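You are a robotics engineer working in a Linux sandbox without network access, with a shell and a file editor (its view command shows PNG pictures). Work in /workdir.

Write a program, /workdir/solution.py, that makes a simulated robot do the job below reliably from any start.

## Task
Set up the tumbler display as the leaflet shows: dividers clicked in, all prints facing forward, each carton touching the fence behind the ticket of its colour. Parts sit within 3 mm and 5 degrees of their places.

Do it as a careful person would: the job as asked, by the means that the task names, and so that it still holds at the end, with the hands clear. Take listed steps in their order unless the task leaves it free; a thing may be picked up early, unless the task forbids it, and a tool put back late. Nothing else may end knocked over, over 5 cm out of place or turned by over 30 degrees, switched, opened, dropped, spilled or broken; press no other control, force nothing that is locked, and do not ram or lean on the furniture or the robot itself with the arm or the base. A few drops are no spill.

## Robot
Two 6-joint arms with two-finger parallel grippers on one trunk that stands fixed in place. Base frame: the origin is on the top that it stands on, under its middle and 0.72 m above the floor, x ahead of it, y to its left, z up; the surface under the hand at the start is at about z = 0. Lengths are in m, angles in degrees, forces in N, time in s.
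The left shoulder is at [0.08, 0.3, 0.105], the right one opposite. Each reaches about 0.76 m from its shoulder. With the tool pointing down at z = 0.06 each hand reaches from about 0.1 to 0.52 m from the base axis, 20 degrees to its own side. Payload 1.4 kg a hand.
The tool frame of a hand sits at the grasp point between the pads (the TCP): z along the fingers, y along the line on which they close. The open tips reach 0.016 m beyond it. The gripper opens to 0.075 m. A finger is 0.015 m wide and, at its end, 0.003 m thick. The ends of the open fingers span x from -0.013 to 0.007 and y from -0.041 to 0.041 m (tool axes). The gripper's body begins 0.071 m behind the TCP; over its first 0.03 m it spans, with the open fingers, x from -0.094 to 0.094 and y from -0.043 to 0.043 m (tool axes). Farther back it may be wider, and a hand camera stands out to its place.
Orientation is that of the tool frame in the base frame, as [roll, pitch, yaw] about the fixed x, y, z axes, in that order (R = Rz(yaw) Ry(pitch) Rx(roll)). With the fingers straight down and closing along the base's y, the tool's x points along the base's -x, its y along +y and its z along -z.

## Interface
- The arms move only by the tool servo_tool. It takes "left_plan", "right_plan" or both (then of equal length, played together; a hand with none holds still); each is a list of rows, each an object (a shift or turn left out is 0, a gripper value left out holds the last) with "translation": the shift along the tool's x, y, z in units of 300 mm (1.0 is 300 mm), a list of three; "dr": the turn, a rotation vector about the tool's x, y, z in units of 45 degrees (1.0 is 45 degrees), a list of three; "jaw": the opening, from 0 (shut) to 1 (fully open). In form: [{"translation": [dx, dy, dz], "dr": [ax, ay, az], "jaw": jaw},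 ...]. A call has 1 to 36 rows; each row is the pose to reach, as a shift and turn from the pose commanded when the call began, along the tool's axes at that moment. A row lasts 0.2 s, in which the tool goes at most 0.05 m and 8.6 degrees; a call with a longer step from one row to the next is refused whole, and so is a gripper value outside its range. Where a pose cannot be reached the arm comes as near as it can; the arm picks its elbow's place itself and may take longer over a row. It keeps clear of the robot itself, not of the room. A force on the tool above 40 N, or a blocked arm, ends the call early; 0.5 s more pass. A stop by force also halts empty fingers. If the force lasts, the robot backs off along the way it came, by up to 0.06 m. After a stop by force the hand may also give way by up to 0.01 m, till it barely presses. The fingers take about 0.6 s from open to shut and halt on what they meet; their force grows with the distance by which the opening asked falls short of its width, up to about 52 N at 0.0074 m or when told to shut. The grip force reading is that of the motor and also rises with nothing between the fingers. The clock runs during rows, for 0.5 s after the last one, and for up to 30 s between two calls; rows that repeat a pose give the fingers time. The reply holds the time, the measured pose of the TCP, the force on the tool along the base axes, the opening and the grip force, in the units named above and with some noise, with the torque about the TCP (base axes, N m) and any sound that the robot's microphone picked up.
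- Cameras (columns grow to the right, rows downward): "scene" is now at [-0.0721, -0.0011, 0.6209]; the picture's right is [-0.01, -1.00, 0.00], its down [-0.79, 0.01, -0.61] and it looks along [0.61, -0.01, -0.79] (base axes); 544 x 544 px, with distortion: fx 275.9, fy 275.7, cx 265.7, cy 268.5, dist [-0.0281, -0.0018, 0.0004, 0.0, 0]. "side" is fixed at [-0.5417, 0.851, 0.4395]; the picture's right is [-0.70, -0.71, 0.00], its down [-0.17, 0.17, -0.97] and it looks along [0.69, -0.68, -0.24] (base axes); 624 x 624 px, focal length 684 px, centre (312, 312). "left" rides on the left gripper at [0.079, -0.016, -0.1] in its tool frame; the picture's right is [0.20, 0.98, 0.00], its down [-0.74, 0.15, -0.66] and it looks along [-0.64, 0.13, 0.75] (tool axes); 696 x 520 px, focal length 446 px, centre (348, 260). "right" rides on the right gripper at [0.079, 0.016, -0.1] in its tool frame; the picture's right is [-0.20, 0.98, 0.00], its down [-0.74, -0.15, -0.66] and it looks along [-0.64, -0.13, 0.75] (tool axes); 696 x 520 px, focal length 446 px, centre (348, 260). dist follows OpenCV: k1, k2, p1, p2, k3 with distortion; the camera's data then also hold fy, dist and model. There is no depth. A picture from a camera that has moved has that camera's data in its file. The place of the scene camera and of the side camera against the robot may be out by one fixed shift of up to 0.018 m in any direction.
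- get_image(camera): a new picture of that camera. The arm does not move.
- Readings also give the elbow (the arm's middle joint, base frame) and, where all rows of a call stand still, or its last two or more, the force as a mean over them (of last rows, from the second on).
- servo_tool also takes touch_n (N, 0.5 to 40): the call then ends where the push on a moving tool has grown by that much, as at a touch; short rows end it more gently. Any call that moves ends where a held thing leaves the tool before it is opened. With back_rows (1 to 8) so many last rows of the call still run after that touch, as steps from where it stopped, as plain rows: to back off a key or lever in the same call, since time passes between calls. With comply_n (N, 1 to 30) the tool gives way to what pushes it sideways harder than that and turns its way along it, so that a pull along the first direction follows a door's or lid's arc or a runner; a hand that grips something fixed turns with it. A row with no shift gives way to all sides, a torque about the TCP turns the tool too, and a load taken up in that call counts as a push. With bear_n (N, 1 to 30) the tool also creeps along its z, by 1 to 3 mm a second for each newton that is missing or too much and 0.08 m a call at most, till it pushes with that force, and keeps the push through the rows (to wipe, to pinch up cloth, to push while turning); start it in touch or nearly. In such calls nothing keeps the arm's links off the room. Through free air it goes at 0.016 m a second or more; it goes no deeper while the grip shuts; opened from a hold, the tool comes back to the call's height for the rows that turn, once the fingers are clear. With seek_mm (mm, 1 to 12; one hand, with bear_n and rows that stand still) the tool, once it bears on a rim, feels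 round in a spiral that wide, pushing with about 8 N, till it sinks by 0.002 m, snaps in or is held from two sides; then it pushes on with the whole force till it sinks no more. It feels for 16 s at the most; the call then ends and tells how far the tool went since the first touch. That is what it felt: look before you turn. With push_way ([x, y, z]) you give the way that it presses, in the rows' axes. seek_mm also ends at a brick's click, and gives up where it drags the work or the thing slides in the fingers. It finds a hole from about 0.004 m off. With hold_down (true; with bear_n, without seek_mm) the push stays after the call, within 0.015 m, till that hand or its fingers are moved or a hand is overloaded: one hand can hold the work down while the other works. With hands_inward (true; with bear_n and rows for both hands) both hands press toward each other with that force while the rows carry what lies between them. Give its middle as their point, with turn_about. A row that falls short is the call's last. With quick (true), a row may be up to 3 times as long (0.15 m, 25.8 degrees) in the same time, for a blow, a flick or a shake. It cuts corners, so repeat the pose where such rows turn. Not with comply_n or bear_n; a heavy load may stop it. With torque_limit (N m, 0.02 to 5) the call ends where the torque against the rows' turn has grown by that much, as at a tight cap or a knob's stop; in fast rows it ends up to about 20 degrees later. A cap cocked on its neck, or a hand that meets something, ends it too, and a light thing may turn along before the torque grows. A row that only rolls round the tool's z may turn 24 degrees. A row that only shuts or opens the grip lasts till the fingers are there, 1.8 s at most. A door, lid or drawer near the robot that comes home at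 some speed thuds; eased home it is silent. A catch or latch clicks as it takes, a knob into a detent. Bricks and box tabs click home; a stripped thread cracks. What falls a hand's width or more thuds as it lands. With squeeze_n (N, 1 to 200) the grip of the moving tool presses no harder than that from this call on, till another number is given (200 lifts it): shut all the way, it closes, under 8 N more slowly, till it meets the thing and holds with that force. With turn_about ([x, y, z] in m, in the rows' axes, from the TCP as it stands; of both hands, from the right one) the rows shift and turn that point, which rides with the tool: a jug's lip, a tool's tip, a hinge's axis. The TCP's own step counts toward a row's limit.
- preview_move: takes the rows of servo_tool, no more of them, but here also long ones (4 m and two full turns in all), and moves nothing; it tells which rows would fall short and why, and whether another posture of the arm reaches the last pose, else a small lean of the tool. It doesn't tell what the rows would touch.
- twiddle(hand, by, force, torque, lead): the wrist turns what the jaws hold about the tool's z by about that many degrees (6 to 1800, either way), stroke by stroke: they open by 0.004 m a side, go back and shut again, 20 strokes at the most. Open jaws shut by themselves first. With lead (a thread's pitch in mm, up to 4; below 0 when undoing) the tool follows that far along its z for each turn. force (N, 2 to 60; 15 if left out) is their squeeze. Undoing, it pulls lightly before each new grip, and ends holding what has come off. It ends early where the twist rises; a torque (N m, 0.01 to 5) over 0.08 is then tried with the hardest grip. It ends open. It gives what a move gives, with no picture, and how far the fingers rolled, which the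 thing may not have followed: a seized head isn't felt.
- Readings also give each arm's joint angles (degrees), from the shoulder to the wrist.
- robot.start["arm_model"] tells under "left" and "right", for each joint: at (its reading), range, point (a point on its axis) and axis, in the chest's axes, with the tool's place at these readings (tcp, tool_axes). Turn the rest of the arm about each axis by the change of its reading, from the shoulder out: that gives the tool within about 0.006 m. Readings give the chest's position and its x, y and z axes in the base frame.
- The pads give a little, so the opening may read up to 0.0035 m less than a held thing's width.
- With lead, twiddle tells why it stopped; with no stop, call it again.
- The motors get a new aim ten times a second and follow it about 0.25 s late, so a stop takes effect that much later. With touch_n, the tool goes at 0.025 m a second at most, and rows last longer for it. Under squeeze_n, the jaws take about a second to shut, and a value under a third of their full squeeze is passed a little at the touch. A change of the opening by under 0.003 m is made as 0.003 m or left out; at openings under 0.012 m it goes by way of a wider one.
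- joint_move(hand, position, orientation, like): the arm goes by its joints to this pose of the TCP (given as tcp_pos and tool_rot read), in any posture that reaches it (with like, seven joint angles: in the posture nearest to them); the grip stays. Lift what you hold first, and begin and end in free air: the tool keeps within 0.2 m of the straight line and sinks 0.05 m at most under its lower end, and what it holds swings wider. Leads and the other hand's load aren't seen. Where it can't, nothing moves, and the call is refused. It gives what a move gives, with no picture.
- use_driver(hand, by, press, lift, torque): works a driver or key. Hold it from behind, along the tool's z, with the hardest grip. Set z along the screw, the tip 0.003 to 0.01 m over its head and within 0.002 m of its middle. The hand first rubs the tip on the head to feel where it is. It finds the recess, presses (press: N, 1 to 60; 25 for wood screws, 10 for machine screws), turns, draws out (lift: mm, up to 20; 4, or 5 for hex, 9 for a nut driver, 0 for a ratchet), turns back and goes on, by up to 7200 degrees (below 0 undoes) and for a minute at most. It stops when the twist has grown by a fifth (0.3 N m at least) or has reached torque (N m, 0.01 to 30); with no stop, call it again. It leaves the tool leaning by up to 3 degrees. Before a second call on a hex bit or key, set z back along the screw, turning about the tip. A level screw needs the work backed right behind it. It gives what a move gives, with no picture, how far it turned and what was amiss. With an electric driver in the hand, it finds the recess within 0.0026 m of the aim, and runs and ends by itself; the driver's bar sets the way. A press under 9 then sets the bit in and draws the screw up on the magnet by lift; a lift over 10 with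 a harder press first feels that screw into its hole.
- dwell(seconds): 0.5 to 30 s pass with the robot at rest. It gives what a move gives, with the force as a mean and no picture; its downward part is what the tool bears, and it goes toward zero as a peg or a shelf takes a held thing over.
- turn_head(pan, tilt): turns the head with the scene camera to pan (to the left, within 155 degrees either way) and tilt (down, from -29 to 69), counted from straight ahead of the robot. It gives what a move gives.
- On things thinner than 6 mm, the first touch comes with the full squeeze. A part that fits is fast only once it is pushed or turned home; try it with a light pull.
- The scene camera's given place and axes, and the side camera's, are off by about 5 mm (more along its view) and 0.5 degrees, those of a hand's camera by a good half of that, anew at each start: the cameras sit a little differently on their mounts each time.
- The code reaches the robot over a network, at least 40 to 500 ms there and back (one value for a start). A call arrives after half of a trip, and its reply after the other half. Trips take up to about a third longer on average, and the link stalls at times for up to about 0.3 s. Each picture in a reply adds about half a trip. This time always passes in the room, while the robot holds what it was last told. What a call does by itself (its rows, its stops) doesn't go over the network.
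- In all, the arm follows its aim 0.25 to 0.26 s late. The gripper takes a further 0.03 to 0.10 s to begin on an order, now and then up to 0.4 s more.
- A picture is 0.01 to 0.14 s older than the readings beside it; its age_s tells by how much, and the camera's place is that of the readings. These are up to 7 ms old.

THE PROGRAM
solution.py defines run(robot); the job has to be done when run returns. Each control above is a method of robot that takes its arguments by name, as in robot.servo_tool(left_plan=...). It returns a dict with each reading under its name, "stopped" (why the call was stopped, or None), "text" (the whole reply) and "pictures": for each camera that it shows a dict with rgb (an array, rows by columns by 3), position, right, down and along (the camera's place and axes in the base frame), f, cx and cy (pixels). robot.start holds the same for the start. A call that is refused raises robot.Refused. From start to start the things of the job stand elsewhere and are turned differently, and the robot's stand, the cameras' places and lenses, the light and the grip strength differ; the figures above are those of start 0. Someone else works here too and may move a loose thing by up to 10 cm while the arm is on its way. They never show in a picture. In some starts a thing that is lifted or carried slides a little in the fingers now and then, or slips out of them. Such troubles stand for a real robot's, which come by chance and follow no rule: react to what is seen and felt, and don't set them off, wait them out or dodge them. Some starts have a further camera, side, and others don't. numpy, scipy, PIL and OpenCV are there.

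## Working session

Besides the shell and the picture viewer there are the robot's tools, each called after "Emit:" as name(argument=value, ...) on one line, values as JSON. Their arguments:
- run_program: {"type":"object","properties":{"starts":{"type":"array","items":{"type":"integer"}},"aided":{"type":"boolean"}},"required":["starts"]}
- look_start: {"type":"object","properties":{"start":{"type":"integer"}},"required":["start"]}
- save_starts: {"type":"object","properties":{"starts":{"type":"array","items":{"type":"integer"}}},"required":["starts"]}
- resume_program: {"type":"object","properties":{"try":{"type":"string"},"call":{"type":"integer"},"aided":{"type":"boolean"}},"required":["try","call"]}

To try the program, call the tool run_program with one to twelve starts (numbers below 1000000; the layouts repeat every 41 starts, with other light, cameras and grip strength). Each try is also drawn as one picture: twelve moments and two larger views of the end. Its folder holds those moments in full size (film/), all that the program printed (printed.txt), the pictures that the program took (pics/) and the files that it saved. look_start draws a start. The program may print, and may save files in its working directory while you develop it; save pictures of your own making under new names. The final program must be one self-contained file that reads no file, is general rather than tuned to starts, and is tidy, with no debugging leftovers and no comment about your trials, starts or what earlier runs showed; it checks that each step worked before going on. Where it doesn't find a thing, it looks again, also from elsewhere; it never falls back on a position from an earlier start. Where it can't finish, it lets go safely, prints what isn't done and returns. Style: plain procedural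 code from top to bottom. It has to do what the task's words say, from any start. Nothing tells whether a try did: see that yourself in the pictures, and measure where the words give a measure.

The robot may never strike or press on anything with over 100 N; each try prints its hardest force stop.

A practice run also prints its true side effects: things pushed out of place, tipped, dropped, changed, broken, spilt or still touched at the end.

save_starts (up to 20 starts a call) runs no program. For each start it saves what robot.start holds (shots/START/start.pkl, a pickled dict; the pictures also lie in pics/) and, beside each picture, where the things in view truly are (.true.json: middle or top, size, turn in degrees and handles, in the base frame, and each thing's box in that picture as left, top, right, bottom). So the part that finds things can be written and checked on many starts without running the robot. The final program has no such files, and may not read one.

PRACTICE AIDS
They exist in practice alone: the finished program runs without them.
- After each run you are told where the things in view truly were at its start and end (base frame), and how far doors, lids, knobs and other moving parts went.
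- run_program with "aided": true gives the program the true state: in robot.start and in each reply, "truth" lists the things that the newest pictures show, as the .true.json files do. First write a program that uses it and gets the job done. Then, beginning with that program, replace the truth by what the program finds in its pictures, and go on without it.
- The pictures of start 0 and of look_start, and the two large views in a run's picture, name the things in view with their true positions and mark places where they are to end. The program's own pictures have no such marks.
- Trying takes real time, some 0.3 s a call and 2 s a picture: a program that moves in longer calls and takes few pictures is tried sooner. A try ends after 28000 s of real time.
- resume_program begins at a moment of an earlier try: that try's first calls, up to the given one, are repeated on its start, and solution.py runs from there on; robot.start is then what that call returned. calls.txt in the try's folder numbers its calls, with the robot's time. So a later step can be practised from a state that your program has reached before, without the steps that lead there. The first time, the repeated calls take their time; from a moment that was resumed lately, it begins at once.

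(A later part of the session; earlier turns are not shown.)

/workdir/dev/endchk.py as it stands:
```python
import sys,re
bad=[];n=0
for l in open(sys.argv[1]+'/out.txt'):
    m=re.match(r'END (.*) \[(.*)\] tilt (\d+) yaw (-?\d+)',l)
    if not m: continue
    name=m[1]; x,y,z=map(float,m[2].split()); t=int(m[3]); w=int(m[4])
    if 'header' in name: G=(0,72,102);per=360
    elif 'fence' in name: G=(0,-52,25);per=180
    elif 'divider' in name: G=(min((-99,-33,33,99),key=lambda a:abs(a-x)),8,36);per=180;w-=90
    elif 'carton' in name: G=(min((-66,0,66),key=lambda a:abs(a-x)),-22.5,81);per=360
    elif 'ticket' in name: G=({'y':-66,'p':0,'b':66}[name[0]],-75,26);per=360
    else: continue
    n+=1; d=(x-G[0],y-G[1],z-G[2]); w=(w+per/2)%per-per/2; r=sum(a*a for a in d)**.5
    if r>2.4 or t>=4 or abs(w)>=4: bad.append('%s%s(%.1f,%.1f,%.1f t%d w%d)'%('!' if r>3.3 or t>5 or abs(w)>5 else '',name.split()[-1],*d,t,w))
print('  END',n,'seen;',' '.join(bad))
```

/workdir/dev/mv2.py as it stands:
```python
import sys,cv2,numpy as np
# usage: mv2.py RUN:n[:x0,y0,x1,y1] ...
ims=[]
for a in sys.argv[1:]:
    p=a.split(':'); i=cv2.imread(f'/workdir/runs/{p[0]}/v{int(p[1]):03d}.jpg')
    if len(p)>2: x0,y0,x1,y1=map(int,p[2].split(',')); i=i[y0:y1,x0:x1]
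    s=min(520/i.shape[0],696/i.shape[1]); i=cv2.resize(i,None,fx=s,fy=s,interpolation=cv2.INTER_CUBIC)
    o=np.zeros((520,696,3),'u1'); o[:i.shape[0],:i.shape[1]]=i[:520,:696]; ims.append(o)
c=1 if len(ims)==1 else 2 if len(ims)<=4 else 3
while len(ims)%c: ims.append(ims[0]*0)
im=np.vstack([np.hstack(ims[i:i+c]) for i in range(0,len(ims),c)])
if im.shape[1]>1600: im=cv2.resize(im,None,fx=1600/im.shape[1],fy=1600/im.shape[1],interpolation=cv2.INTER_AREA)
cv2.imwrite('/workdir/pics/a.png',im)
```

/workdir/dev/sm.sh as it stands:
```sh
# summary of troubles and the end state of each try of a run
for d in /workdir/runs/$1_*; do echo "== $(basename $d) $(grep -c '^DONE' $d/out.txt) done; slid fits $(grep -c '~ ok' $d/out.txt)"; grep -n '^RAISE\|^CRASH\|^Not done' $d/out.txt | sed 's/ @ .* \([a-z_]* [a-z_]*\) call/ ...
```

Emit:
run_program(starts=[205,208,220], aided=true)

```text
start 205: the program ran to its end; ended at 815 s after 573 calls; force stops 1, the hardest at 40 N; side effects: lane board is still touched; picture: runs/027_start205/film.png
truly, at the start (base frame, m): display deck middle [0.279, 0.031, 0.019], turned -168.0 degrees; front fence middle [0.438, 0.3, 0.023], turned -90.0 degrees; header board middle [0.484, 0.3, 0.1], turned -90.0 degrees; little tumbler carton middle [0.463, -0.308, 0.063], turned 82.0 degrees; yellow price ticket middle [0.27, -0.28, 0.024], turned -90.0 degrees; little tumbler carton middle [0.423, -0.399, 0.063], turned -14.0 degrees; pink price ticket middle [0.27, -0.342, 0.024], turned -90.0 degrees; little tumbler carton middle [0.424, -0.199, 0.063], turned -18.0 degrees; blue price ticket middle [0.27, -0.218, 0.024], turned -90.0 degrees; lane divider middle [0.31, 0.33, 0.034], turned -90.0 degrees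; lane divider middle [0.31, 0.29, 0.034], turned -90.0 degrees; lane divider middle [0.31, 0.25, 0.034], turned -90.0 degrees; lane divider middle [0.31, 0.21, 0.034], turned -90.0 degrees; leaflet middle [0.696, -0.102, 0.133], turned -87.0 degrees
truly, at the end (base frame, m): display deck middle [0.308, 0.001, 0.019], turned -143.0 degrees; front fence middle [0.438, 0.3, 0.023], turned -90.0 degrees; header board middle [0.407, -0.448, 0.468], turned 156.0 degrees; little tumbler carton middle [0.463, -0.308, 0.063], turned 82.0 degrees; yellow price ticket middle [0.27, -0.28, 0.024], turned -90.0 degrees; little tumbler carton middle [0.423, -0.399, 0.063], turned -14.0 degrees; pink price ticket middle [0.27, -0.342, 0.024], turned -90.0 degrees; little tumbler carton middle [0.424, -0.199, 0.063], turned -18.0 degrees; blue price ticket middle [0.27, -0.218, 0.024], turned -90.0 degrees; lane divider middle [0.31, 0.33, 0.034], turned -90.0 degrees; lane divider middle [0.31, 0.29, 0.034], turned -90.0 degrees; lane divider middle [0.31, 0.25, 0.034], turned -90.0 degrees; lane divider middle [0.309, 0.21, 0.034], turned -90.0 degrees

start 208: the program ran to its end; ended at 2918 s after 2504 calls; force stops 1, the hardest at 40 N; side effects: none; picture: runs/027_start208/film.png
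truly, at the start (base frame, m): display deck middle [0.311, -0.156, 0.019], turned -84.0 degrees; front fence middle [0.338, 0.15, 0.023], turned -90.0 degrees; header board middle [0.384, 0.15, 0.1], turned -90.0 degrees; little tumbler carton middle [0.415, -0.436, 0.063], turned 83.0 degrees; yellow price ticket middle [0.17, -0.43, 0.024], turned -90.0 degrees; little tumbler carton middle [0.282, -0.507, 0.063], turned 37.0 degrees; pink price ticket middle [0.17, -0.492, 0.024], turned -90.0 degrees; little tumbler carton middle [0.321, -0.35, 0.063], turned 23.0 degrees; blue price ticket middle [0.17, -0.368, 0.024], turned -90.0 degrees; lane divider middle [0.21, 0.18, 0.034], turned -90.0 degrees; lane divider middle [0.21, 0.14, 0.034], turned -90.0 degrees; lane divider middle [0.21, 0.1, 0.034], turned -90.0 degrees; lane divider middle [0.21, 0.06, 0.034], turned -90.0 degrees; tumbler shipping case middle [0.6, 0.36, 0.068], turned -87.0 degrees; leaflet middle [0.558, -0.138, 0.133], turned -98.0 degrees
truly, at the end (base frame, m): display deck middle [0.261, -0.085, 0.019], turned -7.0 degrees; front fence middle [0.254, -0.138, 0.025], turned -7.0 degrees; header board middle [0.269, -0.016, 0.102], turned -7.0 degrees; little tumbler carton middle [0.194, -0.09, 0.081], turned -4.0 degrees; yellow price ticket middle [0.186, -0.153, 0.026], turned -7.0 degrees; little tumbler carton middle [0.256, -0.097, 0.081], turned -7.0 degrees; pink price ticket middle [0.252, -0.159, 0.026], turned -7.0 degrees; little tumbler carton middle [0.322, -0.102, 0.081], turned -7.0 degrees; blue price ticket middle [0.317, -0.167, 0.026], turned -7.0 degrees; lane divider middle [0.163, -0.066, 0.036], turned -7.0 degrees; lane divider middle [0.229, -0.074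, 0.036], turned -7.0 degrees; lane divider middle [0.294, -0.081, 0.036], turned -7.0 degrees; lane divider middle [0.36, -0.089, 0.036], turned -7.0 degrees

start 220: the program ran to its end; ended at 1369 s after 924 calls; force stops 0; side effects: none; picture: runs/027_start220/film.png
truly, at the start (base frame, m): display deck middle [0.302, -0.273, 0.019], turned -21.0 degrees; front fence middle [0.388, 0.05, 0.023], turned -90.0 degrees; header board middle [0.434, 0.05, 0.1], turned -90.0 degrees; little tumbler carton middle [0.402, -0.576, 0.063], turned 49.0 degrees; yellow price ticket middle [0.22, -0.53, 0.024], turned -90.0 degrees; little tumbler carton middle [0.297, -0.543, 0.063], turned 66.0 degrees; pink price ticket middle [0.22, -0.592, 0.024], turned -90.0 degrees; little tumbler carton middle [0.374, -0.448, 0.063], turned 92.0 degrees; blue price ticket middle [0.22, -0.468, 0.024], turned -90.0 degrees; lane divider middle [0.26, 0.08, 0.034], turned -90.0 degrees; lane divider middle [0.26, 0.04, 0.034], turned -90.0 degrees; lane divider middle [0.26, 0.0, 0.034], turned -90.0 degrees; lane divider middle [0.26, -0.04, 0.034], turned -90.0 degrees; leaflet middle [0.6, -0.411, 0.133], turned -90.0 degrees; tumbler shipping case middle [0.65, 0.26, 0.068], turned -87.0 degrees
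truly, at the end (base frame, m): display deck middle [0.36, -0.189, 0.019], turned -1.0 degrees; front fence middle [0.36, -0.242, 0.025], turned 179.0 degrees; header board middle [0.361, -0.119, 0.102], turned -1.0 degrees; little tumbler carton middle [0.291, -0.198, 0.081], turned 0.0 degrees; yellow price ticket middle [0.293, -0.262, 0.026], turned -1.0 degrees; little tumbler carton middle [0.357, -0.199, 0.081], turned -1.0 degrees; pink price ticket middle [0.359, -0.264, 0.026], turned -1.0 degrees; little tumbler carton middle [0.423, -0.204, 0.081], turned -1.0 degrees; blue price ticket middle [0.426, -0.264, 0.026], turned -1.0 degrees; lane divider middle [0.459, -0.182, 0.036], turned -1.0 degrees; lane divider middle [0.393, -0.181, 0.036], turned -1.0 degrees; lane divider middle [0.327, -0.18, 0.036], turned -1.0 degrees; lane divider middle [0.261, -0.179, 0.036], turned -1.0 degrees
```

```bash
cd /workdir; bash dev/sm.sh 027 150 14; grep -n 'feel \|trail\|felt\|level\|ways\|TRUE\|press' runs/027_start205/out.txt | cut -c1-230 | head -40
```

```text
== 027_start205 0 done; slid fits 3
189:RAISE 1 the header does not find its slot @ insert find_slot 196
315:RAISE 2 the header does not find its slot @ insert find_slot 342
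431:RAISE 3 the header does not find its slot @ insert find_slot 478
460:RAISE 4 a pose is out of reach @ find_slot glide 489
463:RAISE 5 a pose is out of reach @ get_clear glide 490
493:RAISE 6 a pose is out of reach @ find_slot glide 501
496:RAISE 7 a pose is out of reach @ get_clear glide 502
528:RAISE 8 a pose is out of reach @ find_slot glide 515
531:RAISE 9 a pose is out of reach @ get_clear glide 516
535:RAISE 10 the arm did not get there @ park travel 519
537:RAISE 11 a pose is out of reach @ get_clear glide 519
540:RAISE 12 stopped in row 5 (right hand): the arm was blocked; the commanded pose is now the measured one @ park travel 520
542:RAISE 13 stopped in row 5 (right hand): the arm was blocked; the commanded pose is now the measured one @ run persist 520
556:RAISE 14 a pose is out of reach @ find_slot glide 525
  END 12 seen; !fence(-283.8,-108.6,-2.0 t0 w53) !board(191.2,346.2,366.0 t31 w-61) !carton(-3.8,362.6,-18.0 t0 w-135) !ticket(265.5,276.5,-2.0 t0 w53) !carton(82.9,411.2,-18.0 t0 w129) !ticket(236.8,326.1,-2.0 t0 w53) !carton(27.7,252.0,-18.0 t0 w125) !ticket(96.1,227.0,-2.0 t0 w53) !divider(-100.6,-269.5,-2.0 t0 w53) !divider(-76.5,-237.6,-2.0 t0 w53) !divider(-52.4,-205.7,-2.0 t0 w53) !divider(-27.6,-174.3,-2.0 t0 w53)
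== 027_start208 12 done; slid fits 1
186:RAISE 1 the header does not sit right @ insert release 158
866:RAISE 2 the fence does not find its slot @ insert find_slot 961
1258:RAISE 3 the ticket 2 does not find its slot @ insert_ticket find_slot 1379
1339:RAISE 4 the ticket 2 does not find its slot @ insert_ticket find_slot 1493
1533:RAISE 5 the ticket 3 does not find its slot @ insert_ticket find_slot 1770
1615:RAISE 6 the ticket 3 does not find its slot @ insert_ticket find_slot 1885
1708:RAISE 7 the ticket 3 does not find its slot @ insert_ticket find_slot 2008
1840:RAISE 8 the hand met something @ insert_ticket settle 2151
  END 12 seen; fence(-0.5,-1.5,0.0 t5 w0) board(-0.5,-2.5,0.0 t2 w0) !carton(0.1,9.4,0.0 t0 w3) ticket(-0.2,-1.6,0.0 t5 w0) !carton(-3.5,10.0,0.0 t0 w0) !carton(-3.4,13.1,0.0 t0 w0)
== 027_start220 12 done; slid fits 0
  END 12 seen; fence(0.9,-1.0,0.0 t5 w0) !carton(-2.8,12.3,0.0 t0 w1) !carton(-2.8,12.4,0.0 t0 w0) !carton(-2.7,8.6,0.0 t0 w0) ticket(1.3,1.2,0.0 t5 w0)
81:  ways [38.2 37.3 27.2 26.6] 1 -1
92:  TRUE header in deck [3.7 54.8 173.0] believed [2.3 56.3 172.2] tilt 6 yaw 2 [0.069, 0.276]
100:  TRUE header in deck [6.9 62.4 147.0] believed [5.6 63.8 146.8] tilt 6 yaw 1 [0.047, 0.248]
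106:  feel [0 0 -1] from [-5.0 2.7 38.1] to [-4.5 2.8 29.3] held 8
107:    trail 38.0/0.5 32.4/0.1 32.5/0.6 30.3/0.6 30.5/1.1 30.0/1.6 28.7/1.6 29.3/2.1
108:  feel [0 -1 0] from [-4.5 2.8 29.3] to [-2.4 -0.8 25.4] free 4
109:    trail 1.2,29.8/0.0 0.4,28.8/0.0 -0.7,27.5/0.0 -0.8,25.4/0.5
110:  feel [1 0 0] from [-2.4 -0.8 25.4] to [10.6 -0.6 25.1] free 12
111:    trail -0.8,24.9/0.0 -0.5,25.3/0.5 -0.1,25.1/1.0 0.2,24.9/1.5 0.7,24.7/2.0 1.7,24.6/2.0 2.1,24.6/2.5 3.2,24.5/2.5 5.0,24.6/2.5 6.2,24.7/2.5 8.3,24.8/2.5 10.6,25.1/2.5
112:  felt [9.3 -0.2 -5.5] top [-4.5 2.8 -1.7] False
120:  TRUE header in deck [14.7 62.8 158.0] believed [13.1 63.9 157.6] tilt 9 yaw 0 [0.051, 0.265]
128:  TRUE header in deck [2.8 66.8 152.0] believed [1.5 68.7 151.5] tilt 6 yaw 0 [0.05, 0.254]
131:  feel [0 0 -1] from [-4.7 6.0 38.7] to [-4.7 4.3 29.9] held 7
132:    trail 38.7/0.5 33.4/0.1 30.9/0.1 30.7/0.6 30.3/1.1 30.1/1.6 29.9/2.1
133:  feel [0 -1 0] from [-4.7 4.3 29.9] to [0.3 -0.9 24.2] free 4
134:    trail 3.7,29.9/0.5 1.5,29.9/0.5 -2.0,28.7/0.1 -0.9,24.2/0.6
135:  feel [1 0 0] from [0.3 -0.9 24.2] to [13.9 -0.3 23.9] free 11
136:    trail 0.6,26.3/0.5 0.6,25.8/1.0 1.1,25.6/1.5 2.0,25.8/1.5 2.4,25.8/2.0 2.9,25.4/2.5 6.9,23.3/2.1 9.5,23.5/1.7 11.0,24.0/1.7 11.5,24.1/2.2 13.9,23.9/2.2
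137:  felt [13.2 -0.5 -3.9] top [-4.7 4.3 -1.1] False
145:  TRUE header in deck [16.1 63.0 159.0] believed [15.2 64.3 159.1] tilt 10 yaw -1 [0.049, 0.269]
153:  TRUE header in deck [3.9 63.4 148.0] believed [2.5 64.6 148.0] tilt 6 yaw 0 [0.047, 0.25]
158:  feel [0 0 -1] from [-4.6 1.8 38.6] to [-4.1 1.8 29.5] held 7
159:    trail 38.9/0.5 32.9/0.1 32.6/0.6 30.4/0.6 30.5/1.1 30.2/1.6 29.5/2.1
160:  feel [0 -1 0] from [-4.1 1.8 29.5] to [-0.4 -4.1 23.8] free 4
161:    trail 1.5,29.4/0.5 -0.3,29.5/0.5 -1.0,29.5/1.0 -4.1,23.8/0.6
162:  feel [1 0 0] from [-0.4 -4.1 23.8] to [11.9 -1.7 25.8] free 12
163:    trail -0.2,25.8/0.5 0.3,25.5/1.0 0.8,25.4/1.5 0.9,25.5/2.0 2.0,25.5/2.0 2.7,25.3/2.0 2.7,25.3/2.5 3.9,25.3/2.5 5.8,25.2/2.5 8.0,25.7/2.5 9.5,25.7/2.5 11.9,25.8/2.5
164:  felt [10.6 -1.1 -4.3] top [-4.1 1.8 -1.5] False
172:  TRUE header in deck [14.1 62.0 160.0] believed [13.0 63.2 159.5] tilt 10 yaw 0 [0.051, 0.268]
180:  TRUE header in deck [4.3 65.6 150.0] believed [2.5 66.9 149.9] tilt 6 yaw 0 [0.048, 0.252]
182:  feel [0 0 -1] from [-4.7 4.4 38.3] to [-4.2 5.7 30.3] held 7
183:    trail 38.0/0.5 33.9/0.1 33.6/0.6 30.5/0.2 31.0/0.7 30.4/1.2 30.3/1.7
184:  feel [0 -1 0] from [-4.2 5.7 30.3] to [-1.0 -3.1 25.1] free 5
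185:    trail 4.0,29.7/0.0 4.0,29.7/0.5 2.4,29.8/0.5 1.8,29.8/1.0 -3.1,25.1/0.6
186:  feel [1 0 0] from [-1.0 -3.1 25.1] to [13.0 -0.1 26.2] free 13
187:    trail -0.7,27.0/0.5 0.2,26.6/0.5 0.2,26.5/1.0 0.6,26.4/1.5 1.0,26.0/2.0 1.5,26.0/2.5 2.9,26.1/2.5 4.7,25.9/2.5 6.2,26.3/2.5 7.9,26.3/2.5 9.5,26.2/2.5 10.9,26.6/2.5 13.0,26.2/2.5
188:  felt [11.8 -0.5 -3.9] top [-4.2 5.7 -0.7] False
204:  ways [51.2 51.8 41.6 40.6] 1 -1
215:  TRUE header in deck [-0.8 72.0 174.0] believed [-1.0 73.2 174.1] tilt 8 yaw 0 [0.071, 0.278]
223:  TRUE header in deck [0.8 70.8 152.0] believed [0.5 72.5 152.1] tilt 7 yaw 0 [0.051, 0.254]
```

```bash
cd /workdir; grep -n 'feel \|trail\|pushed\|TRUE carton\|TRUE .* carton\|seat\|MOVED' runs/027_start220/out.txt | awk -F: '$1>560' | cut -c1-220 | head -64
```

```text
561:  TRUE blue carton in deck [84.2 -13.5 160.0] believed [87.3 -16.1 157.9] tilt 9 yaw -1 [0.094, 0.226]
567:  TRUE blue carton in deck [70.2 -11.8 141.0] believed [72.6 -14.2 139.9] tilt 9 yaw 0 [0.075, 0.207]
576:  TRUE blue carton in deck [65.2 -11.9 116.0] believed [67.9 -14.6 113.9] tilt 0 yaw 0 [0.053, 0.179]
582:  TRUE blue carton in deck [64.2 -8.9 89.0] believed [67.6 -11.9 87.0] tilt 3 yaw 0 [0.025, 0.153]
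585:  feel [0 0 -1] from [0.4 7.6 7.6] to [1.8 8.5 -1.1] held 9
586:    trail 6.3/0.0 5.3/0.0 4.1/0.0 2.8/0.0 2.3/0.5 -0.5/0.1 -0.3/0.6 -0.7/1.1 -1.1/1.6
587:  feel [0 -1 0] from [1.8 8.5 -1.1] to [0.9 -7.6 -0.0] free 11
588:    trail 6.5,0.8/0.0 5.5,0.3/0.0 4.5,0.5/0.0 3.3,0.2/0.0 3.0,0.2/0.5 -3.0,0.6/0.1 -4.7,-0.3/0.1 -6.2,-0.2/0.1 -6.8,0.1/0.6 -7.4,0.0/1.1 -7.6,-0.0/1.6
589:  pushed [1.1 -5.3 -1.5 | 0.4 -0.2 0.2]
590:  TRUE blue carton in deck [64.2 -8.9 89.0] believed [66.9 -28.2 79.0] tilt 3 yaw 0 [0.025, 0.153]
598:  seat blue carton [-2.0 0.5 -1.0 | 0.0 0.0 0.4]
599:  TRUE blue carton in deck [64.4 -21.9 81.0] believed [64.0 -22.0 79.5] tilt 0 yaw 1 [0.018, 0.143]
631:  feel [0 0 -1] from [5.4 3.4 17.7] to [6.2 2.5 10.5] held 8
632:    trail 16.8/0.0 16.2/0.5 14.0/0.5 12.7/0.5 10.8/0.5 10.8/1.0 10.8/1.5 10.5/2.0
633:  feel [0 -1 0] from [6.2 2.5 10.5] to [6.4 -5.2 9.6] held 12
634:    trail 0.2,10.7/0.0 -1.8,9.3/0.0 -2.5,9.5/0.5 -2.9,9.1/1.0 -3.0,8.7/1.5 -3.9,9.5/1.5 -3.9,9.2/2.0 -4.1,9.3/2.5 -4.4,9.2/3.0 -4.6,9.2/3.5 -4.8,9.2/4.0 -5.2,9.6/4.5
652:  feel [0 0 -1] from [4.5 6.6 18.0] to [4.6 5.2 10.7] held 9
653:    trail 17.0/0.0 15.6/0.0 14.6/0.0 14.1/0.5 12.3/0.5 10.9/0.5 10.8/1.0 10.8/1.5 10.7/2.0
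654:  feel [0 -1 0] from [4.6 5.2 10.7] to [4.9 -5.0 9.3] held 14
655:    trail 4.2,10.5/0.0 3.8,10.5/0.5 2.8,10.6/0.5 2.9,10.7/1.0 1.7,10.4/1.0 1.8,10.4/1.5 0.5,10.2/1.5 0.1,10.3/2.0 -3.6,9.2/1.6 -3.8,9.5/2.1 -4.1,9.5/2.6 -4.7,9.3/3.1 -4.8,9.3/3.6 -5.0,9.3/4.1
656:  feel [-1 0 0] from [4.9 -5.0 9.3] to [-3.7 -1.5 10.6] held 11
657:    trail 3.8,9.6/0.0 3.5,9.9/0.5 -0.3,9.3/0.1 -0.3,9.4/0.6 -0.7,9.9/1.1 -1.0,10.1/1.6 -2.0,10.0/1.6 -2.2,10.2/2.1 -3.1,10.3/2.1 -3.0,10.5/2.6 -3.7,10.6/3.1
675:  feel [0 0 -1] from [5.2 2.0 17.8] to [5.4 2.1 11.0] held 9
676:    trail 16.5/0.0 15.8/0.0 15.1/0.0 14.4/0.5 13.0/0.5 11.7/0.5 11.1/1.0 11.1/1.5 11.0/2.0
677:  feel [0 -1 0] from [5.4 2.1 11.0] to [5.5 -4.4 9.3] held 11
678:    trail 1.0,10.8/0.0 0.7,10.8/0.5 0.1,10.9/1.0 -2.5,9.3/0.6 -2.3,9.3/1.1 -2.9,9.1/1.6 -3.3,9.1/2.1 -3.8,9.1/2.6 -3.9,9.2/3.1 -4.3,9.1/3.6 -4.4,9.3/4.1
679:  feel [-1 0 0] from [5.5 -4.4 9.3] to [-3.0 -1.4 10.5] held 12
680:    trail 4.0,9.5/0.0 3.2,9.3/0.0 3.0,9.3/0.5 -0.1,9.1/0.1 0.2,9.4/0.6 -0.4,9.0/1.1 -0.7,9.4/1.6 -2.2,9.5/1.6 -1.8,9.8/2.1 -2.6,9.8/2.1 -2.7,9.9/2.6 -3.0,10.5/3.1
691:  MOVED ('little tumbler carton', -2) [-68.6 -23.2 0.0] -> [-68.8 -10.2 0.0] v 205
692:  MOVED ('little tumbler carton', 0) [-1.6 -23.0 0.0] -> [-2.7 -20.0 0.0] v 205
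698:  seat ticket 2 [-0.3 -0.0 0.8 | -0.6 0.0 0.0]
731:  feel [0 0 -1] from [4.5 3.9 17.3] to [5.7 3.6 14.7] held 6
732:    trail 15.7/0.0 14.8/0.0 14.8/0.5 14.7/1.0 14.6/1.5 14.7/2.0
733:  feel [0 -1 0] from [5.7 3.6 14.7] to [5.9 -5.2 13.6] free 9
734:    trail 2.6,14.7/0.0 2.4,14.7/0.5 2.6,14.6/1.0 1.0,14.3/1.0 0.4,14.6/1.5 -1.2,14.4/1.5 -4.8,13.9/1.1 -4.7,13.7/1.6 -5.2,13.6/2.1
749:  feel [0 0 -1] from [5.9 5.8 18.3] to [5.0 5.4 15.0] held 5
750:    trail 15.7/0.0 15.3/0.5 15.3/1.0 14.7/1.5 15.0/2.0
751:  feel [0 -1 0] from [5.0 5.4 15.0] to [5.3 -6.0 13.7] free 13
752:    trail 4.8,14.7/0.5 4.4,14.9/1.0 3.6,14.9/1.0 2.6,14.8/1.0 2.6,14.8/1.5 1.4,14.4/1.5 1.1,14.6/2.0 -0.8,14.7/2.0 -1.7,14.8/2.0 -5.1,14.1/1.6 -5.4,13.9/2.1 -5.6,14.0/2.6 -6.0,13.7/3.1
753:  feel [-1 0 0] from [5.3 -6.0 13.7] to [-0.6 -1.2 12.6] held 10
754:    trail 3.5,12.9/0.0 3.0,12.4/0.5 2.0,12.7/0.5 1.9,12.7/1.0 0.7,12.8/1.0 0.8,12.6/1.5 0.1,12.7/2.0 -0.1,12.8/2.5 -0.3,12.9/3.0 -0.6,12.6/3.5
765:  MOVED ('little tumbler carton', 0) [-2.7 -20.0 0.0] -> [-2.8 -10.1 0.0] v 223
772:  seat ticket 3 [-1.0 0.1 0.4 | 1.0 -0.2 -0.0]
807:  feel [0 0 -1] from [-6.2 3.4 18.0] to [-4.2 2.7 13.7] held 7
808:    trail 18.5/0.5 17.6/0.5 16.0/0.5 14.4/0.5 13.9/1.0 13.6/1.5 13.7/2.0
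809:  feel [0 -1 0] from [-4.2 2.7 13.7] to [-4.2 -6.1 12.9] free 9
810:    trail 1.0,13.7/0.0 -0.0,13.6/0.0 0.1,13.7/0.5 -0.7,13.4/0.5 -4.2,13.4/0.1 -4.3,13.5/0.6 -4.8,12.9/1.1 -5.3,12.8/1.6 -6.1,12.9/1.6
824:  feel [0 0 -1] from [-4.4 6.2 18.1] to [-4.5 4.3 12.3] held 7
825:    trail 15.8/0.0 14.1/0.0 13.2/0.0 13.0/0.5 12.9/1.0 12.7/1.5 12.3/2.0
826:  feel [0 -1 0] from [-4.5 4.3 12.3] to [-4.1 -6.3 11.6] held 15
827:    trail 3.4,12.6/0.0 3.4,12.4/0.5 2.5,12.6/0.5 1.6,12.5/0.5 1.6,12.5/1.0 0.8,12.4/1.0 -0.9,12.4/1.0 -4.6,12.1/0.6 -4.2,11.7/1.1 -4.9,11.6/1.6 -5.4,11.5/2.1 -5.4,11.2/2.6 -5.6,11.3/3.1 -5.6,11.2/3.6 -6.3,11.6/4.1
844:  feel [0 0 -1] from [-5.1 2.5 18.2] to [-5.3 1.3 12.0] held 7
845:    trail 16.3/0.0 15.3/0.0 14.9/0.5 12.8/0.5 12.6/1.0 12.5/1.5 12.0/2.0
846:  feel [0 -1 0] from [-5.3 1.3 12.0] to [-5.6 -3.2 10.0] free 4
847:    trail 0.7,11.8/0.5 -0.2,11.9/0.5 -0.9,11.8/1.0 -3.2,10.0/1.0
848:  feel [1 0 0] from [-5.6 -3.2 10.0] to [-2.1 -2.3 8.8] held 8
849:    trail -5.0,10.2/0.5 -3.0,8.8/0.5 -3.0,8.7/1.0 -2.5,8.9/1.5 -2.4,9.1/2.0 -2.2,9.1/2.5 -2.1,8.9/3.0 -2.1,8.8/3.5
860:  MOVED ('little tumbler carton', 2) [64.4 -21.9 0.0] -> [63.3 -16.9 0.0] v 247
861:  MOVED ('blue price ticket', 2) [67.3 -73.8 0.0] -> [67.3 -75.8 5.0] v 247
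869:  seat ticket 1 [-0.1 -0.5 0.9 | 5.3 -0.1 -0.1]
881:  MOVED ('blue price ticket', 2) [67.3 -75.8 5.0] -> [67.3 -74.8 0.0] v 250
888:  MOVED ('little tumbler carton', 2) [63.3 -16.9 0.0] -> [63.3 -13.9 0.0] v 251
889:  MOVED ('blue price ticket', 2) [67.3 -74.8 0.0] -> [67.3 -73.8 5.0] v 251
897:  seat ticket 1 [-0.3 -0.1 2.6 | -1.7 -0.3 -0.1]
```

```bash
cd /workdir; sed -n '600,612p;681,700p' runs/027_start220/out.txt | cut -c1-170; python3 dev/mv2.py 027_start220:203 027_start220:205 027_start220:206 027_start220:204 2>&1 | tail -3
```

```text
DONE blue carton [-2.0 0.5 -1.0 | 0.0 0.0 0.4]
    v183 scene deck ok 0.61/417 z=0.1 [-0.0 0.0 0.0 | 0.0 -0.0 -0.0]
    v183 scene leaflet stand ok 0.91/409 z=0.2 [0.0 0.1 -0.1 | -0.0 -0.0 -0.0]
  deck ease [0.87 0.87 0.87] 1.0
PLAN ticket 2 -66 0.9189767860047758 right [0.0 0.0 36.2 | 0.0 172.5 0.0]
    travel right 1 gap [44 112 127 105 37] [36.8] [-62 2 113 59 4 30]
    v184 right ticket rack ok 0.93/257 z=2.0 [0.8 0.7 1.9 | -0.5 0.3 0.8]
    v184 right ticket 2 ok 0.95/71 z=0.4 [0.1 -0.2 -0.1 | -0.3 0.1 0.0]
    v185 right ticket rack ok 0.93/253 z=0.7 [-0.3 -0.1 0.3 | -0.1 0.2 0.1]
    v185 right ticket 2 ok 0.93/71 z=0.3 [0.0 -0.0 -0.1 | -0.0 0.0 0.0]
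  gripped 0.0022 [0.3 -0.7 1.2 | 0.2 0.4 -0.2]
    v186 right ticket 2 ok 0.82/46 z=0.6 [0.4 0.2 -0.4 | 0.2 -0.0 0.1]
  ways [11.2 11.1] -1 -1
  felt [-0.6 -0.8 -1.4] top [5.4 2.1 0.0] True
  level [-2.2 0.8 6.2 | 17.2 0.2 -0.3]
    settle [0.7 0.3 0.3] [0.36 -0.06 -0.36 0.25 0.17 0.52]
    v205 right deck MISS 0.61/69 z=0.7 [0.3 -0.3 -0.1 | 0.2 0.0 -0.1]
    v205 right ticket 2 ok 0.96/39 z=0.6 [0.3 0.0 -1.0 | -1.4 0.1 -0.1]
  lean [-1.4]
  TRUE ticket 2 in deck [-65.7 -74.2 26.0] believed [-65.9 -74.5 25.2] tilt 2 yaw 0 [0.007, 0.045]
    travel left 0 gap [40 127 126 123 52] [40.0] [25 -30 72 48 0 0]
    watch right ('ticket 2', 'deck') 66 [6.18 6.48 7.13]
    travel right 0 gap [-16 -0 13 28 43] [-15.6] [-11 5 103 79 -22 -79]
  MOVED ('little tumbler carton', -2) [-68.6 -23.2 0.0] -> [-68.8 -10.2 0.0] v 205
  MOVED ('little tumbler carton', 0) [-1.6 -23.0 0.0] -> [-2.7 -20.0 0.0] v 205
    v206 right deck ok 0.84/229 z=0.5 [-0.3 -1.3 0.1 | 0.0 0.2 0.0]
    v206 right ticket 2 ok 0.94/60 z=0.8 [-0.8 0.1 0.5 | -0.6 -0.2 -0.1]
    v206 right yellow carton MISS 0.27/67 z=1.1 [-0.1 0.2 -0.3 | 0.0 -0.3 -0.1]
    v206 right pink carton ok 0.67/167 z=3.0 [-0.4 0.3 0.7 | 0.5 -0.4 -0.5]
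    v206 right blue carton ok 0.92/57 z=2.0 [0.3 -0.6 0.1 | 0.0 0.0 0.2]
  seat ticket 2 [-0.3 -0.0 0.8 | -0.6 0.0 0.0]
  TRUE ticket 2 in deck [-65.7 -74.2 26.0] believed [-66.3 -74.8 26.8] tilt 2 yaw 0 [0.007, 0.045]
DONE ticket 2 [-0.3 -0.0 0.8 | -0.6 0.0 0.0]
```

View /workdir/pics/a.png

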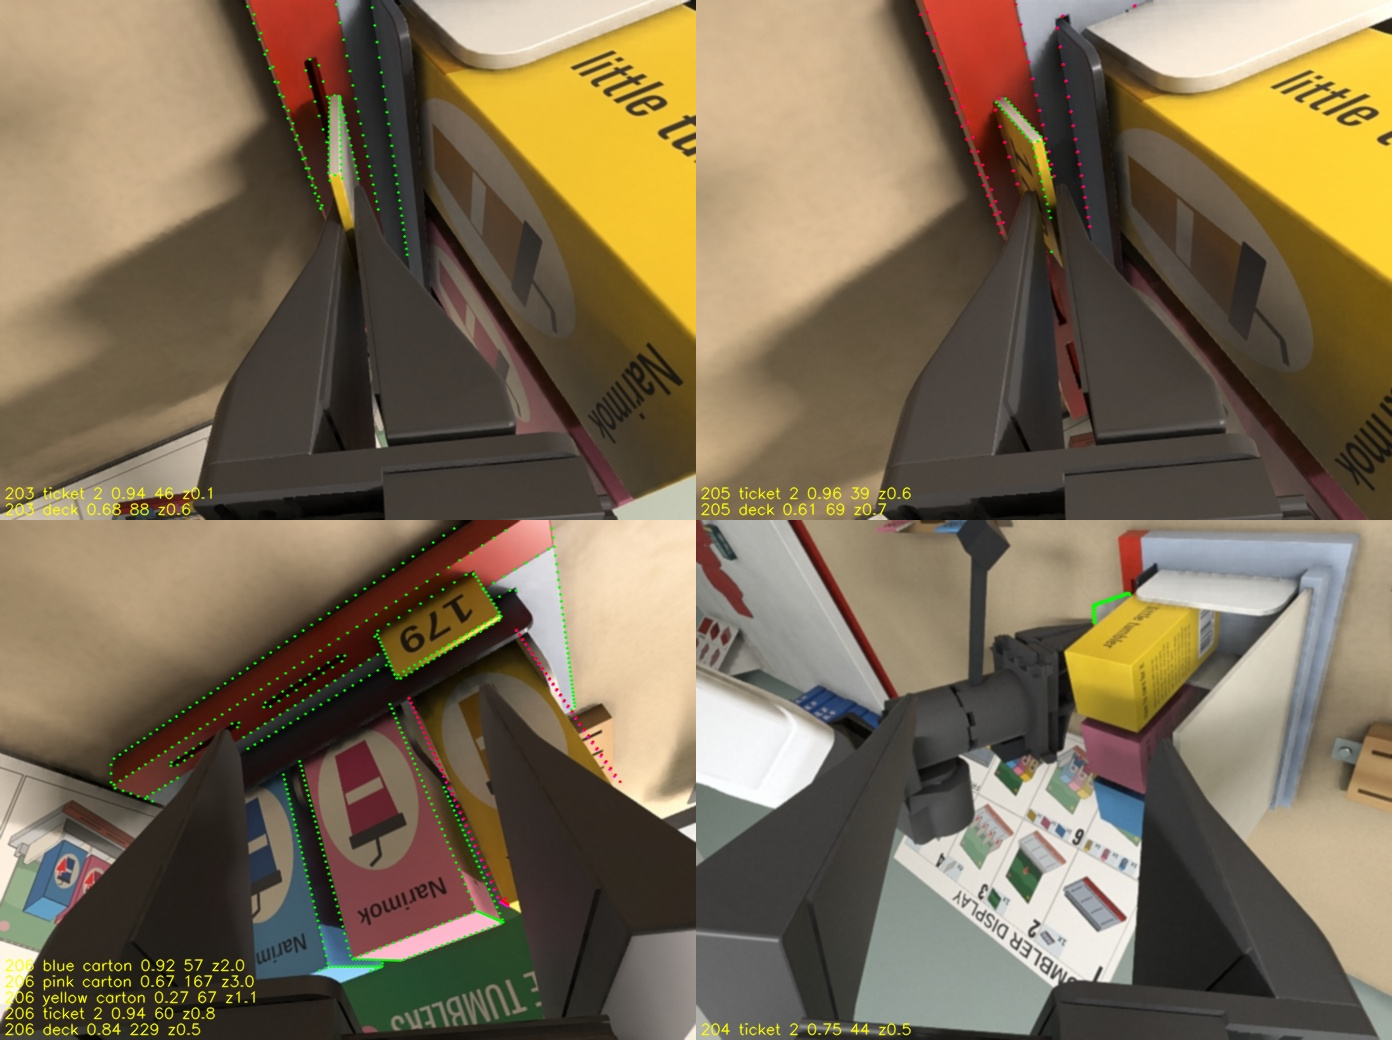

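```bash
cd /workdir; L=runs/027_start208/out.txt; sed -n '120,187p' $L | grep 'feel\|trail\|felt\|level\|ways\|TRUE\|press\|seat' | cut -c1-200 | tail -14; echo; sed -n '780,866p' $L | grep 'feel\|trail\|felt\|level\|ways\|TRUE' | cut -c1-200; echo;  sed -n '1180,1258p' $L | grep 'feel\|trail\|felt\|level\|ways\|TRUE' | cut -c1-200 | tail -24
```

```text
  ways [6.8 15.2 2.0 10.2] 1 1
  TRUE header in deck [5.3 72.3 180.0] believed [5.1 74.1 180.0] tilt 6 yaw 1 [0.081, 0.279]
  TRUE header in deck [1.7 77.5 149.0] believed [1.5 78.6 148.5] tilt 6 yaw 0 [0.048, 0.25]
  feel [0 0 -1] from [-5.2 -3.3 37.6] to [-5.3 -2.6 30.2] held 9
    trail 36.8/0.0 35.2/0.0 33.9/0.0 32.4/0.0 31.0/0.0 30.5/0.5 30.3/1.0 30.0/1.5 30.2/2.0
  feel [0 1 0] from [-5.3 -2.6 30.2] to [-3.6 6.3 28.1] free 10
    trail -0.3,30.4/0.0 0.7,30.1/0.0 2.4,29.1/0.0 2.5,29.0/0.5 3.5,28.7/0.5 3.5,28.9/1.0 4.1,28.4/1.5 5.3,28.3/1.5 5.1,28.3/2.0 6.3,28.1/2.0
  feel [1 0 0] from [-3.6 6.3 28.1] to [1.1 -0.0 24.2] held 10
    trail -3.3,25.6/0.5 -1.2,24.6/0.5 -1.2,24.2/1.0 -1.0,24.3/1.5 -0.5,24.4/2.0 0.6,24.1/2.0 -0.2,23.9/2.5 0.8,24.3/2.5 0.6,24.2/3.0 1.1,24.2/3.5
  felt [-2.4 1.4 -5.5] top [-5.3 -2.6 -0.8] True
  level [1.6 1.2 0.6 | -0.2 -0.4 -0.1]
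  press 4 [2.8 0.7 -0.2 | -0.1 -0.5 0.1] [-1.8  0.   4.8] []
  seat header [-1.2 1.0 3.1 | -0.6 0.2 -0.3]
  TRUE header in deck [-1.3 73.5 102.0] believed [-0.8 74.1 105.1] tilt 1 yaw 0 [0.007, 0.197]

  TRUE fence in deck [-2.8 -50.7 48.0] believed [-2.0 -50.6 48.3] tilt 7 yaw 0 [0.025, 0.07]
  feel [0 0 -1] from [-3.4 -3.7 18.8] to [-10.7 -5.3 10.8] held 8
    trail 19.4/0.5 16.8/0.1 16.5/0.6 13.8/0.2 14.1/0.7 13.6/1.2 11.3/1.2 10.8/1.7
  feel [0 1 0] from [-10.7 -5.3 10.8] to [-9.9 1.7 8.8] free 11
    trail -5.7,10.0/0.5 -3.0,10.5/0.1 -4.5,10.7/0.6 -4.0,9.5/1.1 -2.1,9.9/1.1 -2.6,10.8/1.6 -1.3,10.1/1.6 -1.3,9.9/2.1 0.5,9.2/2.1 0.2,9.9/2.6 1.7,8.8/2.6
  feel [1 0 0] from [-9.9 1.7 8.8] to [9.9 1.1 13.4] free 11
    trail -11.5,11.4/0.5 -10.3,12.6/0.5 -9.5,12.2/0.5 -9.1,11.7/1.0 -8.3,11.0/1.0 -8.2,11.1/1.5 -6.3,11.2/1.5 -6.2,11.0/2.0 -1.9,12.4/1.6 -1.5,10.3/2.1 9.9,13.4/1.7
  felt [9.0 -0.2 -1.5] top [-10.7 -5.3 -0.2] False
  TRUE fence in deck [8.0 -48.4 56.0] believed [8.2 -48.3 56.8] tilt 6 yaw 0 [0.035, 0.077]
  TRUE fence in deck [-8.3 -55.4 54.0] believed [-8.4 -55.2 54.5] tilt 7 yaw 0 [0.031, 0.076]
  feel [0 0 -1] from [-4.4 -4.5 16.4] to [-7.2 -7.3 10.4] held 7
    trail 16.1/0.5 13.0/0.1 11.5/0.1 11.6/0.6 11.1/1.1 11.0/1.6 10.4/2.1
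  feel [0 1 0] from [-7.2 -7.3 10.4] to [-5.7 3.7 9.4] held 18
    trail -6.4,10.2/0.0 -6.6,11.0/0.5 -5.1,11.0/0.5 -4.9,11.0/1.0 -3.0,10.1/1.0 -4.1,11.0/1.5 -1.8,9.9/1.5 -2.3,10.6/2.0 0.4,9.8/1.6 -1.1,10.7/2.1 0.5,10.0/2.1 0.4,10.3/2.6 2.2,9.6/2.6 2.1,9.8/3.1 3.2
  TRUE fence in deck [-8.8 -51.5 55.0] believed [-8.5 -51.0 55.7] tilt 9 yaw 2 [0.031, 0.079]
  TRUE fence in deck [-4.8 -51.0 53.0] believed [-4.7 -50.5 53.7] tilt 7 yaw 0 [0.031, 0.075]
  feel [0 0 -1] from [-4.4 -3.3 17.7] to [-8.2 -5.8 9.9] held 10
    trail 18.6/0.5 17.1/0.5 16.5/1.0 13.7/0.6 15.3/1.1 13.6/1.1 12.4/1.1 10.5/1.1 10.6/1.6 9.9/2.1
  feel [0 1 0] from [-8.2 -5.8 9.9] to [-6.5 1.5 8.7] free 12
    trail -5.7,10.2/0.5 -4.6,9.4/0.5 -4.8,9.8/1.0 -3.1,10.0/1.0 -3.7,10.6/1.5 -1.4,9.4/1.5 -1.8,10.3/2.0 -0.5,8.8/2.0 -0.4,9.6/2.5 0.7,8.9/2.5 0.6,9.4/3.0 1.5,8.7/3.0
  feel [1 0 0] from [-6.5 1.5 8.7] to [11.1 0.7 10.1] free 7
    trail -6.5,10.3/0.5 -5.3,10.5/0.5 -5.0,10.1/1.0 -2.6,10.5/1.0 -2.4,10.5/1.5 5.1,11.0/1.1 11.1,10.1/0.7
  felt [10.6 0.2 -1.6] top [-8.2 -5.8 -1.1] False
  TRUE fence in deck [7.8 -47.4 52.0] believed [7.7 -47.9 53.2] tilt 7 yaw 0 [0.031, 0.074]
  TRUE fence in deck [-6.7 -52.2 48.0] believed [-6.7 -51.8 49.2] tilt 6 yaw 0 [0.025, 0.072]
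  feel [0 0 -1] from [-5.5 -4.6 17.0] to [-5.2 -5.2 10.1] held 9
    trail 16.0/0.0 14.5/0.0 13.8/0.5 10.6/0.1 11.4/0.6 10.5/0.6 10.4/1.1 10.2/1.6 10.1/2.1
  feel [0 1 0] from [-5.2 -5.2 10.1] to [-4.9 3.8 7.8] held 14
    trail -4.8,9.5/0.5 -4.4,9.6/1.0 -2.5,9.3/1.0 -3.0,9.8/1.5 -1.8,8.7/1.5 -1.7,9.3/2.0 -0.3,9.4/2.0 -0.1,9.0/2.5 0.3,9.0/3.0 1.6,8.6/3.0 1.7,8.9/3.5 3.8,8.6/3.5 3.3,9.1/4.0 3.8,7.8/4.5
  feel [1 0 0] from [-4.9 3.8 7.8] to [11.0 1.4 10.2] free 7
    trail -4.0,10.6/0.0 -3.6,9.7/0.5 -2.7,10.5/0.5 -2.5,10.2/1.0 -1.3,10.0/1.0 -1.0,10.1/1.5 11.0,10.2/1.1
  felt [11.7 0.0 -1.9] top [-5.2 -5.2 -0.9] False

  TRUE ticket 2 in deck [-65.3 -83.6 67.0] believed [-64.4 -83.5 67.1] tilt 16 yaw 1 [0.046, 0.088]
  TRUE ticket 2 in deck [-72.0 -78.4 48.0] believed [-70.8 -78.3 47.2] tilt 17 yaw 2 [0.027, 0.069]
  feel [0 0 -1] from [-4.9 3.6 18.0] to [-5.7 3.7 9.8] held 10
    trail 17.2/0.0 15.1/0.0 14.2/0.0 13.1/0.0 11.6/0.0 10.4/0.0 10.0/0.5 9.9/1.0 9.9/1.5 9.8/2.0
  feel [0 -1 0] from [-5.7 3.7 9.8] to [-6.2 -5.0 9.5] free 6
    trail 3.0,10.0/0.5 -0.4,8.4/0.1 -0.8,9.1/0.6 -1.4,8.8/1.1 -3.1,9.5/1.1 -5.0,9.5/1.1
  TRUE ticket 2 in deck [-73.0 -86.5 54.0] believed [-72.1 -86.1 53.9] tilt 18 yaw 2 [0.033, 0.075]
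  TRUE ticket 2 in deck [-72.2 -76.4 48.0] believed [-71.3 -76.0 47.8] tilt 17 yaw 2 [0.027, 0.069]
  feel [0 0 -1] from [-5.4 6.3 17.7] to [-5.8 6.1 10.4] held 10
    trail 16.5/0.0 15.4/0.0 14.3/0.0 12.8/0.0 11.5/0.0 10.6/0.0 10.5/0.5 10.5/1.0 10.4/1.5 10.4/2.0
  feel [0 -1 0] from [-5.8 6.1 10.4] to [-6.8 -5.4 9.8] free 12
    trail 5.5,10.7/0.5 4.3,10.1/0.5 3.7,10.3/1.0 2.7,10.1/1.0 2.7,10.1/1.5 1.1,10.0/1.5 -1.8,9.0/1.1 -1.8,9.2/1.6 -3.0,9.7/1.6 -3.0,9.7/2.1 -3.3,9.8/2.6 -5.4,9.8/2.6
  TRUE ticket 2 in deck [-73.0 -86.5 53.0] believed [-72.8 -86.2 52.7] tilt 18 yaw 2 [0.032, 0.074]
  TRUE ticket 2 in deck [-69.9 -79.1 50.0] believed [-69.6 -78.8 49.1] tilt 18 yaw 2 [0.029, 0.071]
  feel [0 0 -1] from [-5.6 1.9 17.3] to [-5.4 1.8 10.1] held 10
    trail 16.4/0.0 15.5/0.0 14.5/0.0 13.7/0.0 12.2/0.0 10.7/0.0 10.4/0.5 10.3/1.0 10.1/1.5 10.1/2.0
  feel [0 -1 0] from [-5.4 1.8 10.1] to [-7.0 -5.2 9.6] free 11
    trail 0.0,8.5/0.0 -0.9,9.1/0.0 -0.8,9.1/0.5 -1.3,9.0/1.0 -1.7,8.9/1.5 -2.8,9.2/1.5 -2.6,9.3/2.0 -3.1,9.3/2.5 -3.1,9.5/3.0 -3.5,9.5/3.5 -5.2,9.6/3.5
  TRUE ticket 2 in deck [-73.0 -86.5 53.0] believed [-72.6 -86.1 52.3] tilt 18 yaw 2 [0.032, 0.074]
  TRUE ticket 2 in deck [-70.1 -77.1 50.0] believed [-69.8 -76.0 49.0] tilt 18 yaw 2 [0.029, 0.071]
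  feel [0 0 -1] from [-5.8 4.2 17.2] to [-4.8 4.1 9.4] held 11
    trail 18.0/0.5 16.9/0.5 16.2/0.5 13.5/0.1 12.7/0.1 12.4/0.6 10.5/0.6 9.6/0.6 9.5/1.1 9.5/1.6 9.4/2.1
  feel [0 -1 0] from [-4.8 4.1 9.4] to [-6.0 -6.6 8.9] free 10
    trail 2.6,9.5/0.0 1.9,9.5/0.0 1.4,9.3/0.5 -1.1,8.3/0.1 -1.2,8.6/0.6 -1.8,8.3/1.1 -2.0,8.5/1.6 -2.7,8.6/2.1 -3.3,8.6/2.6 -6.6,8.9/2.2
```

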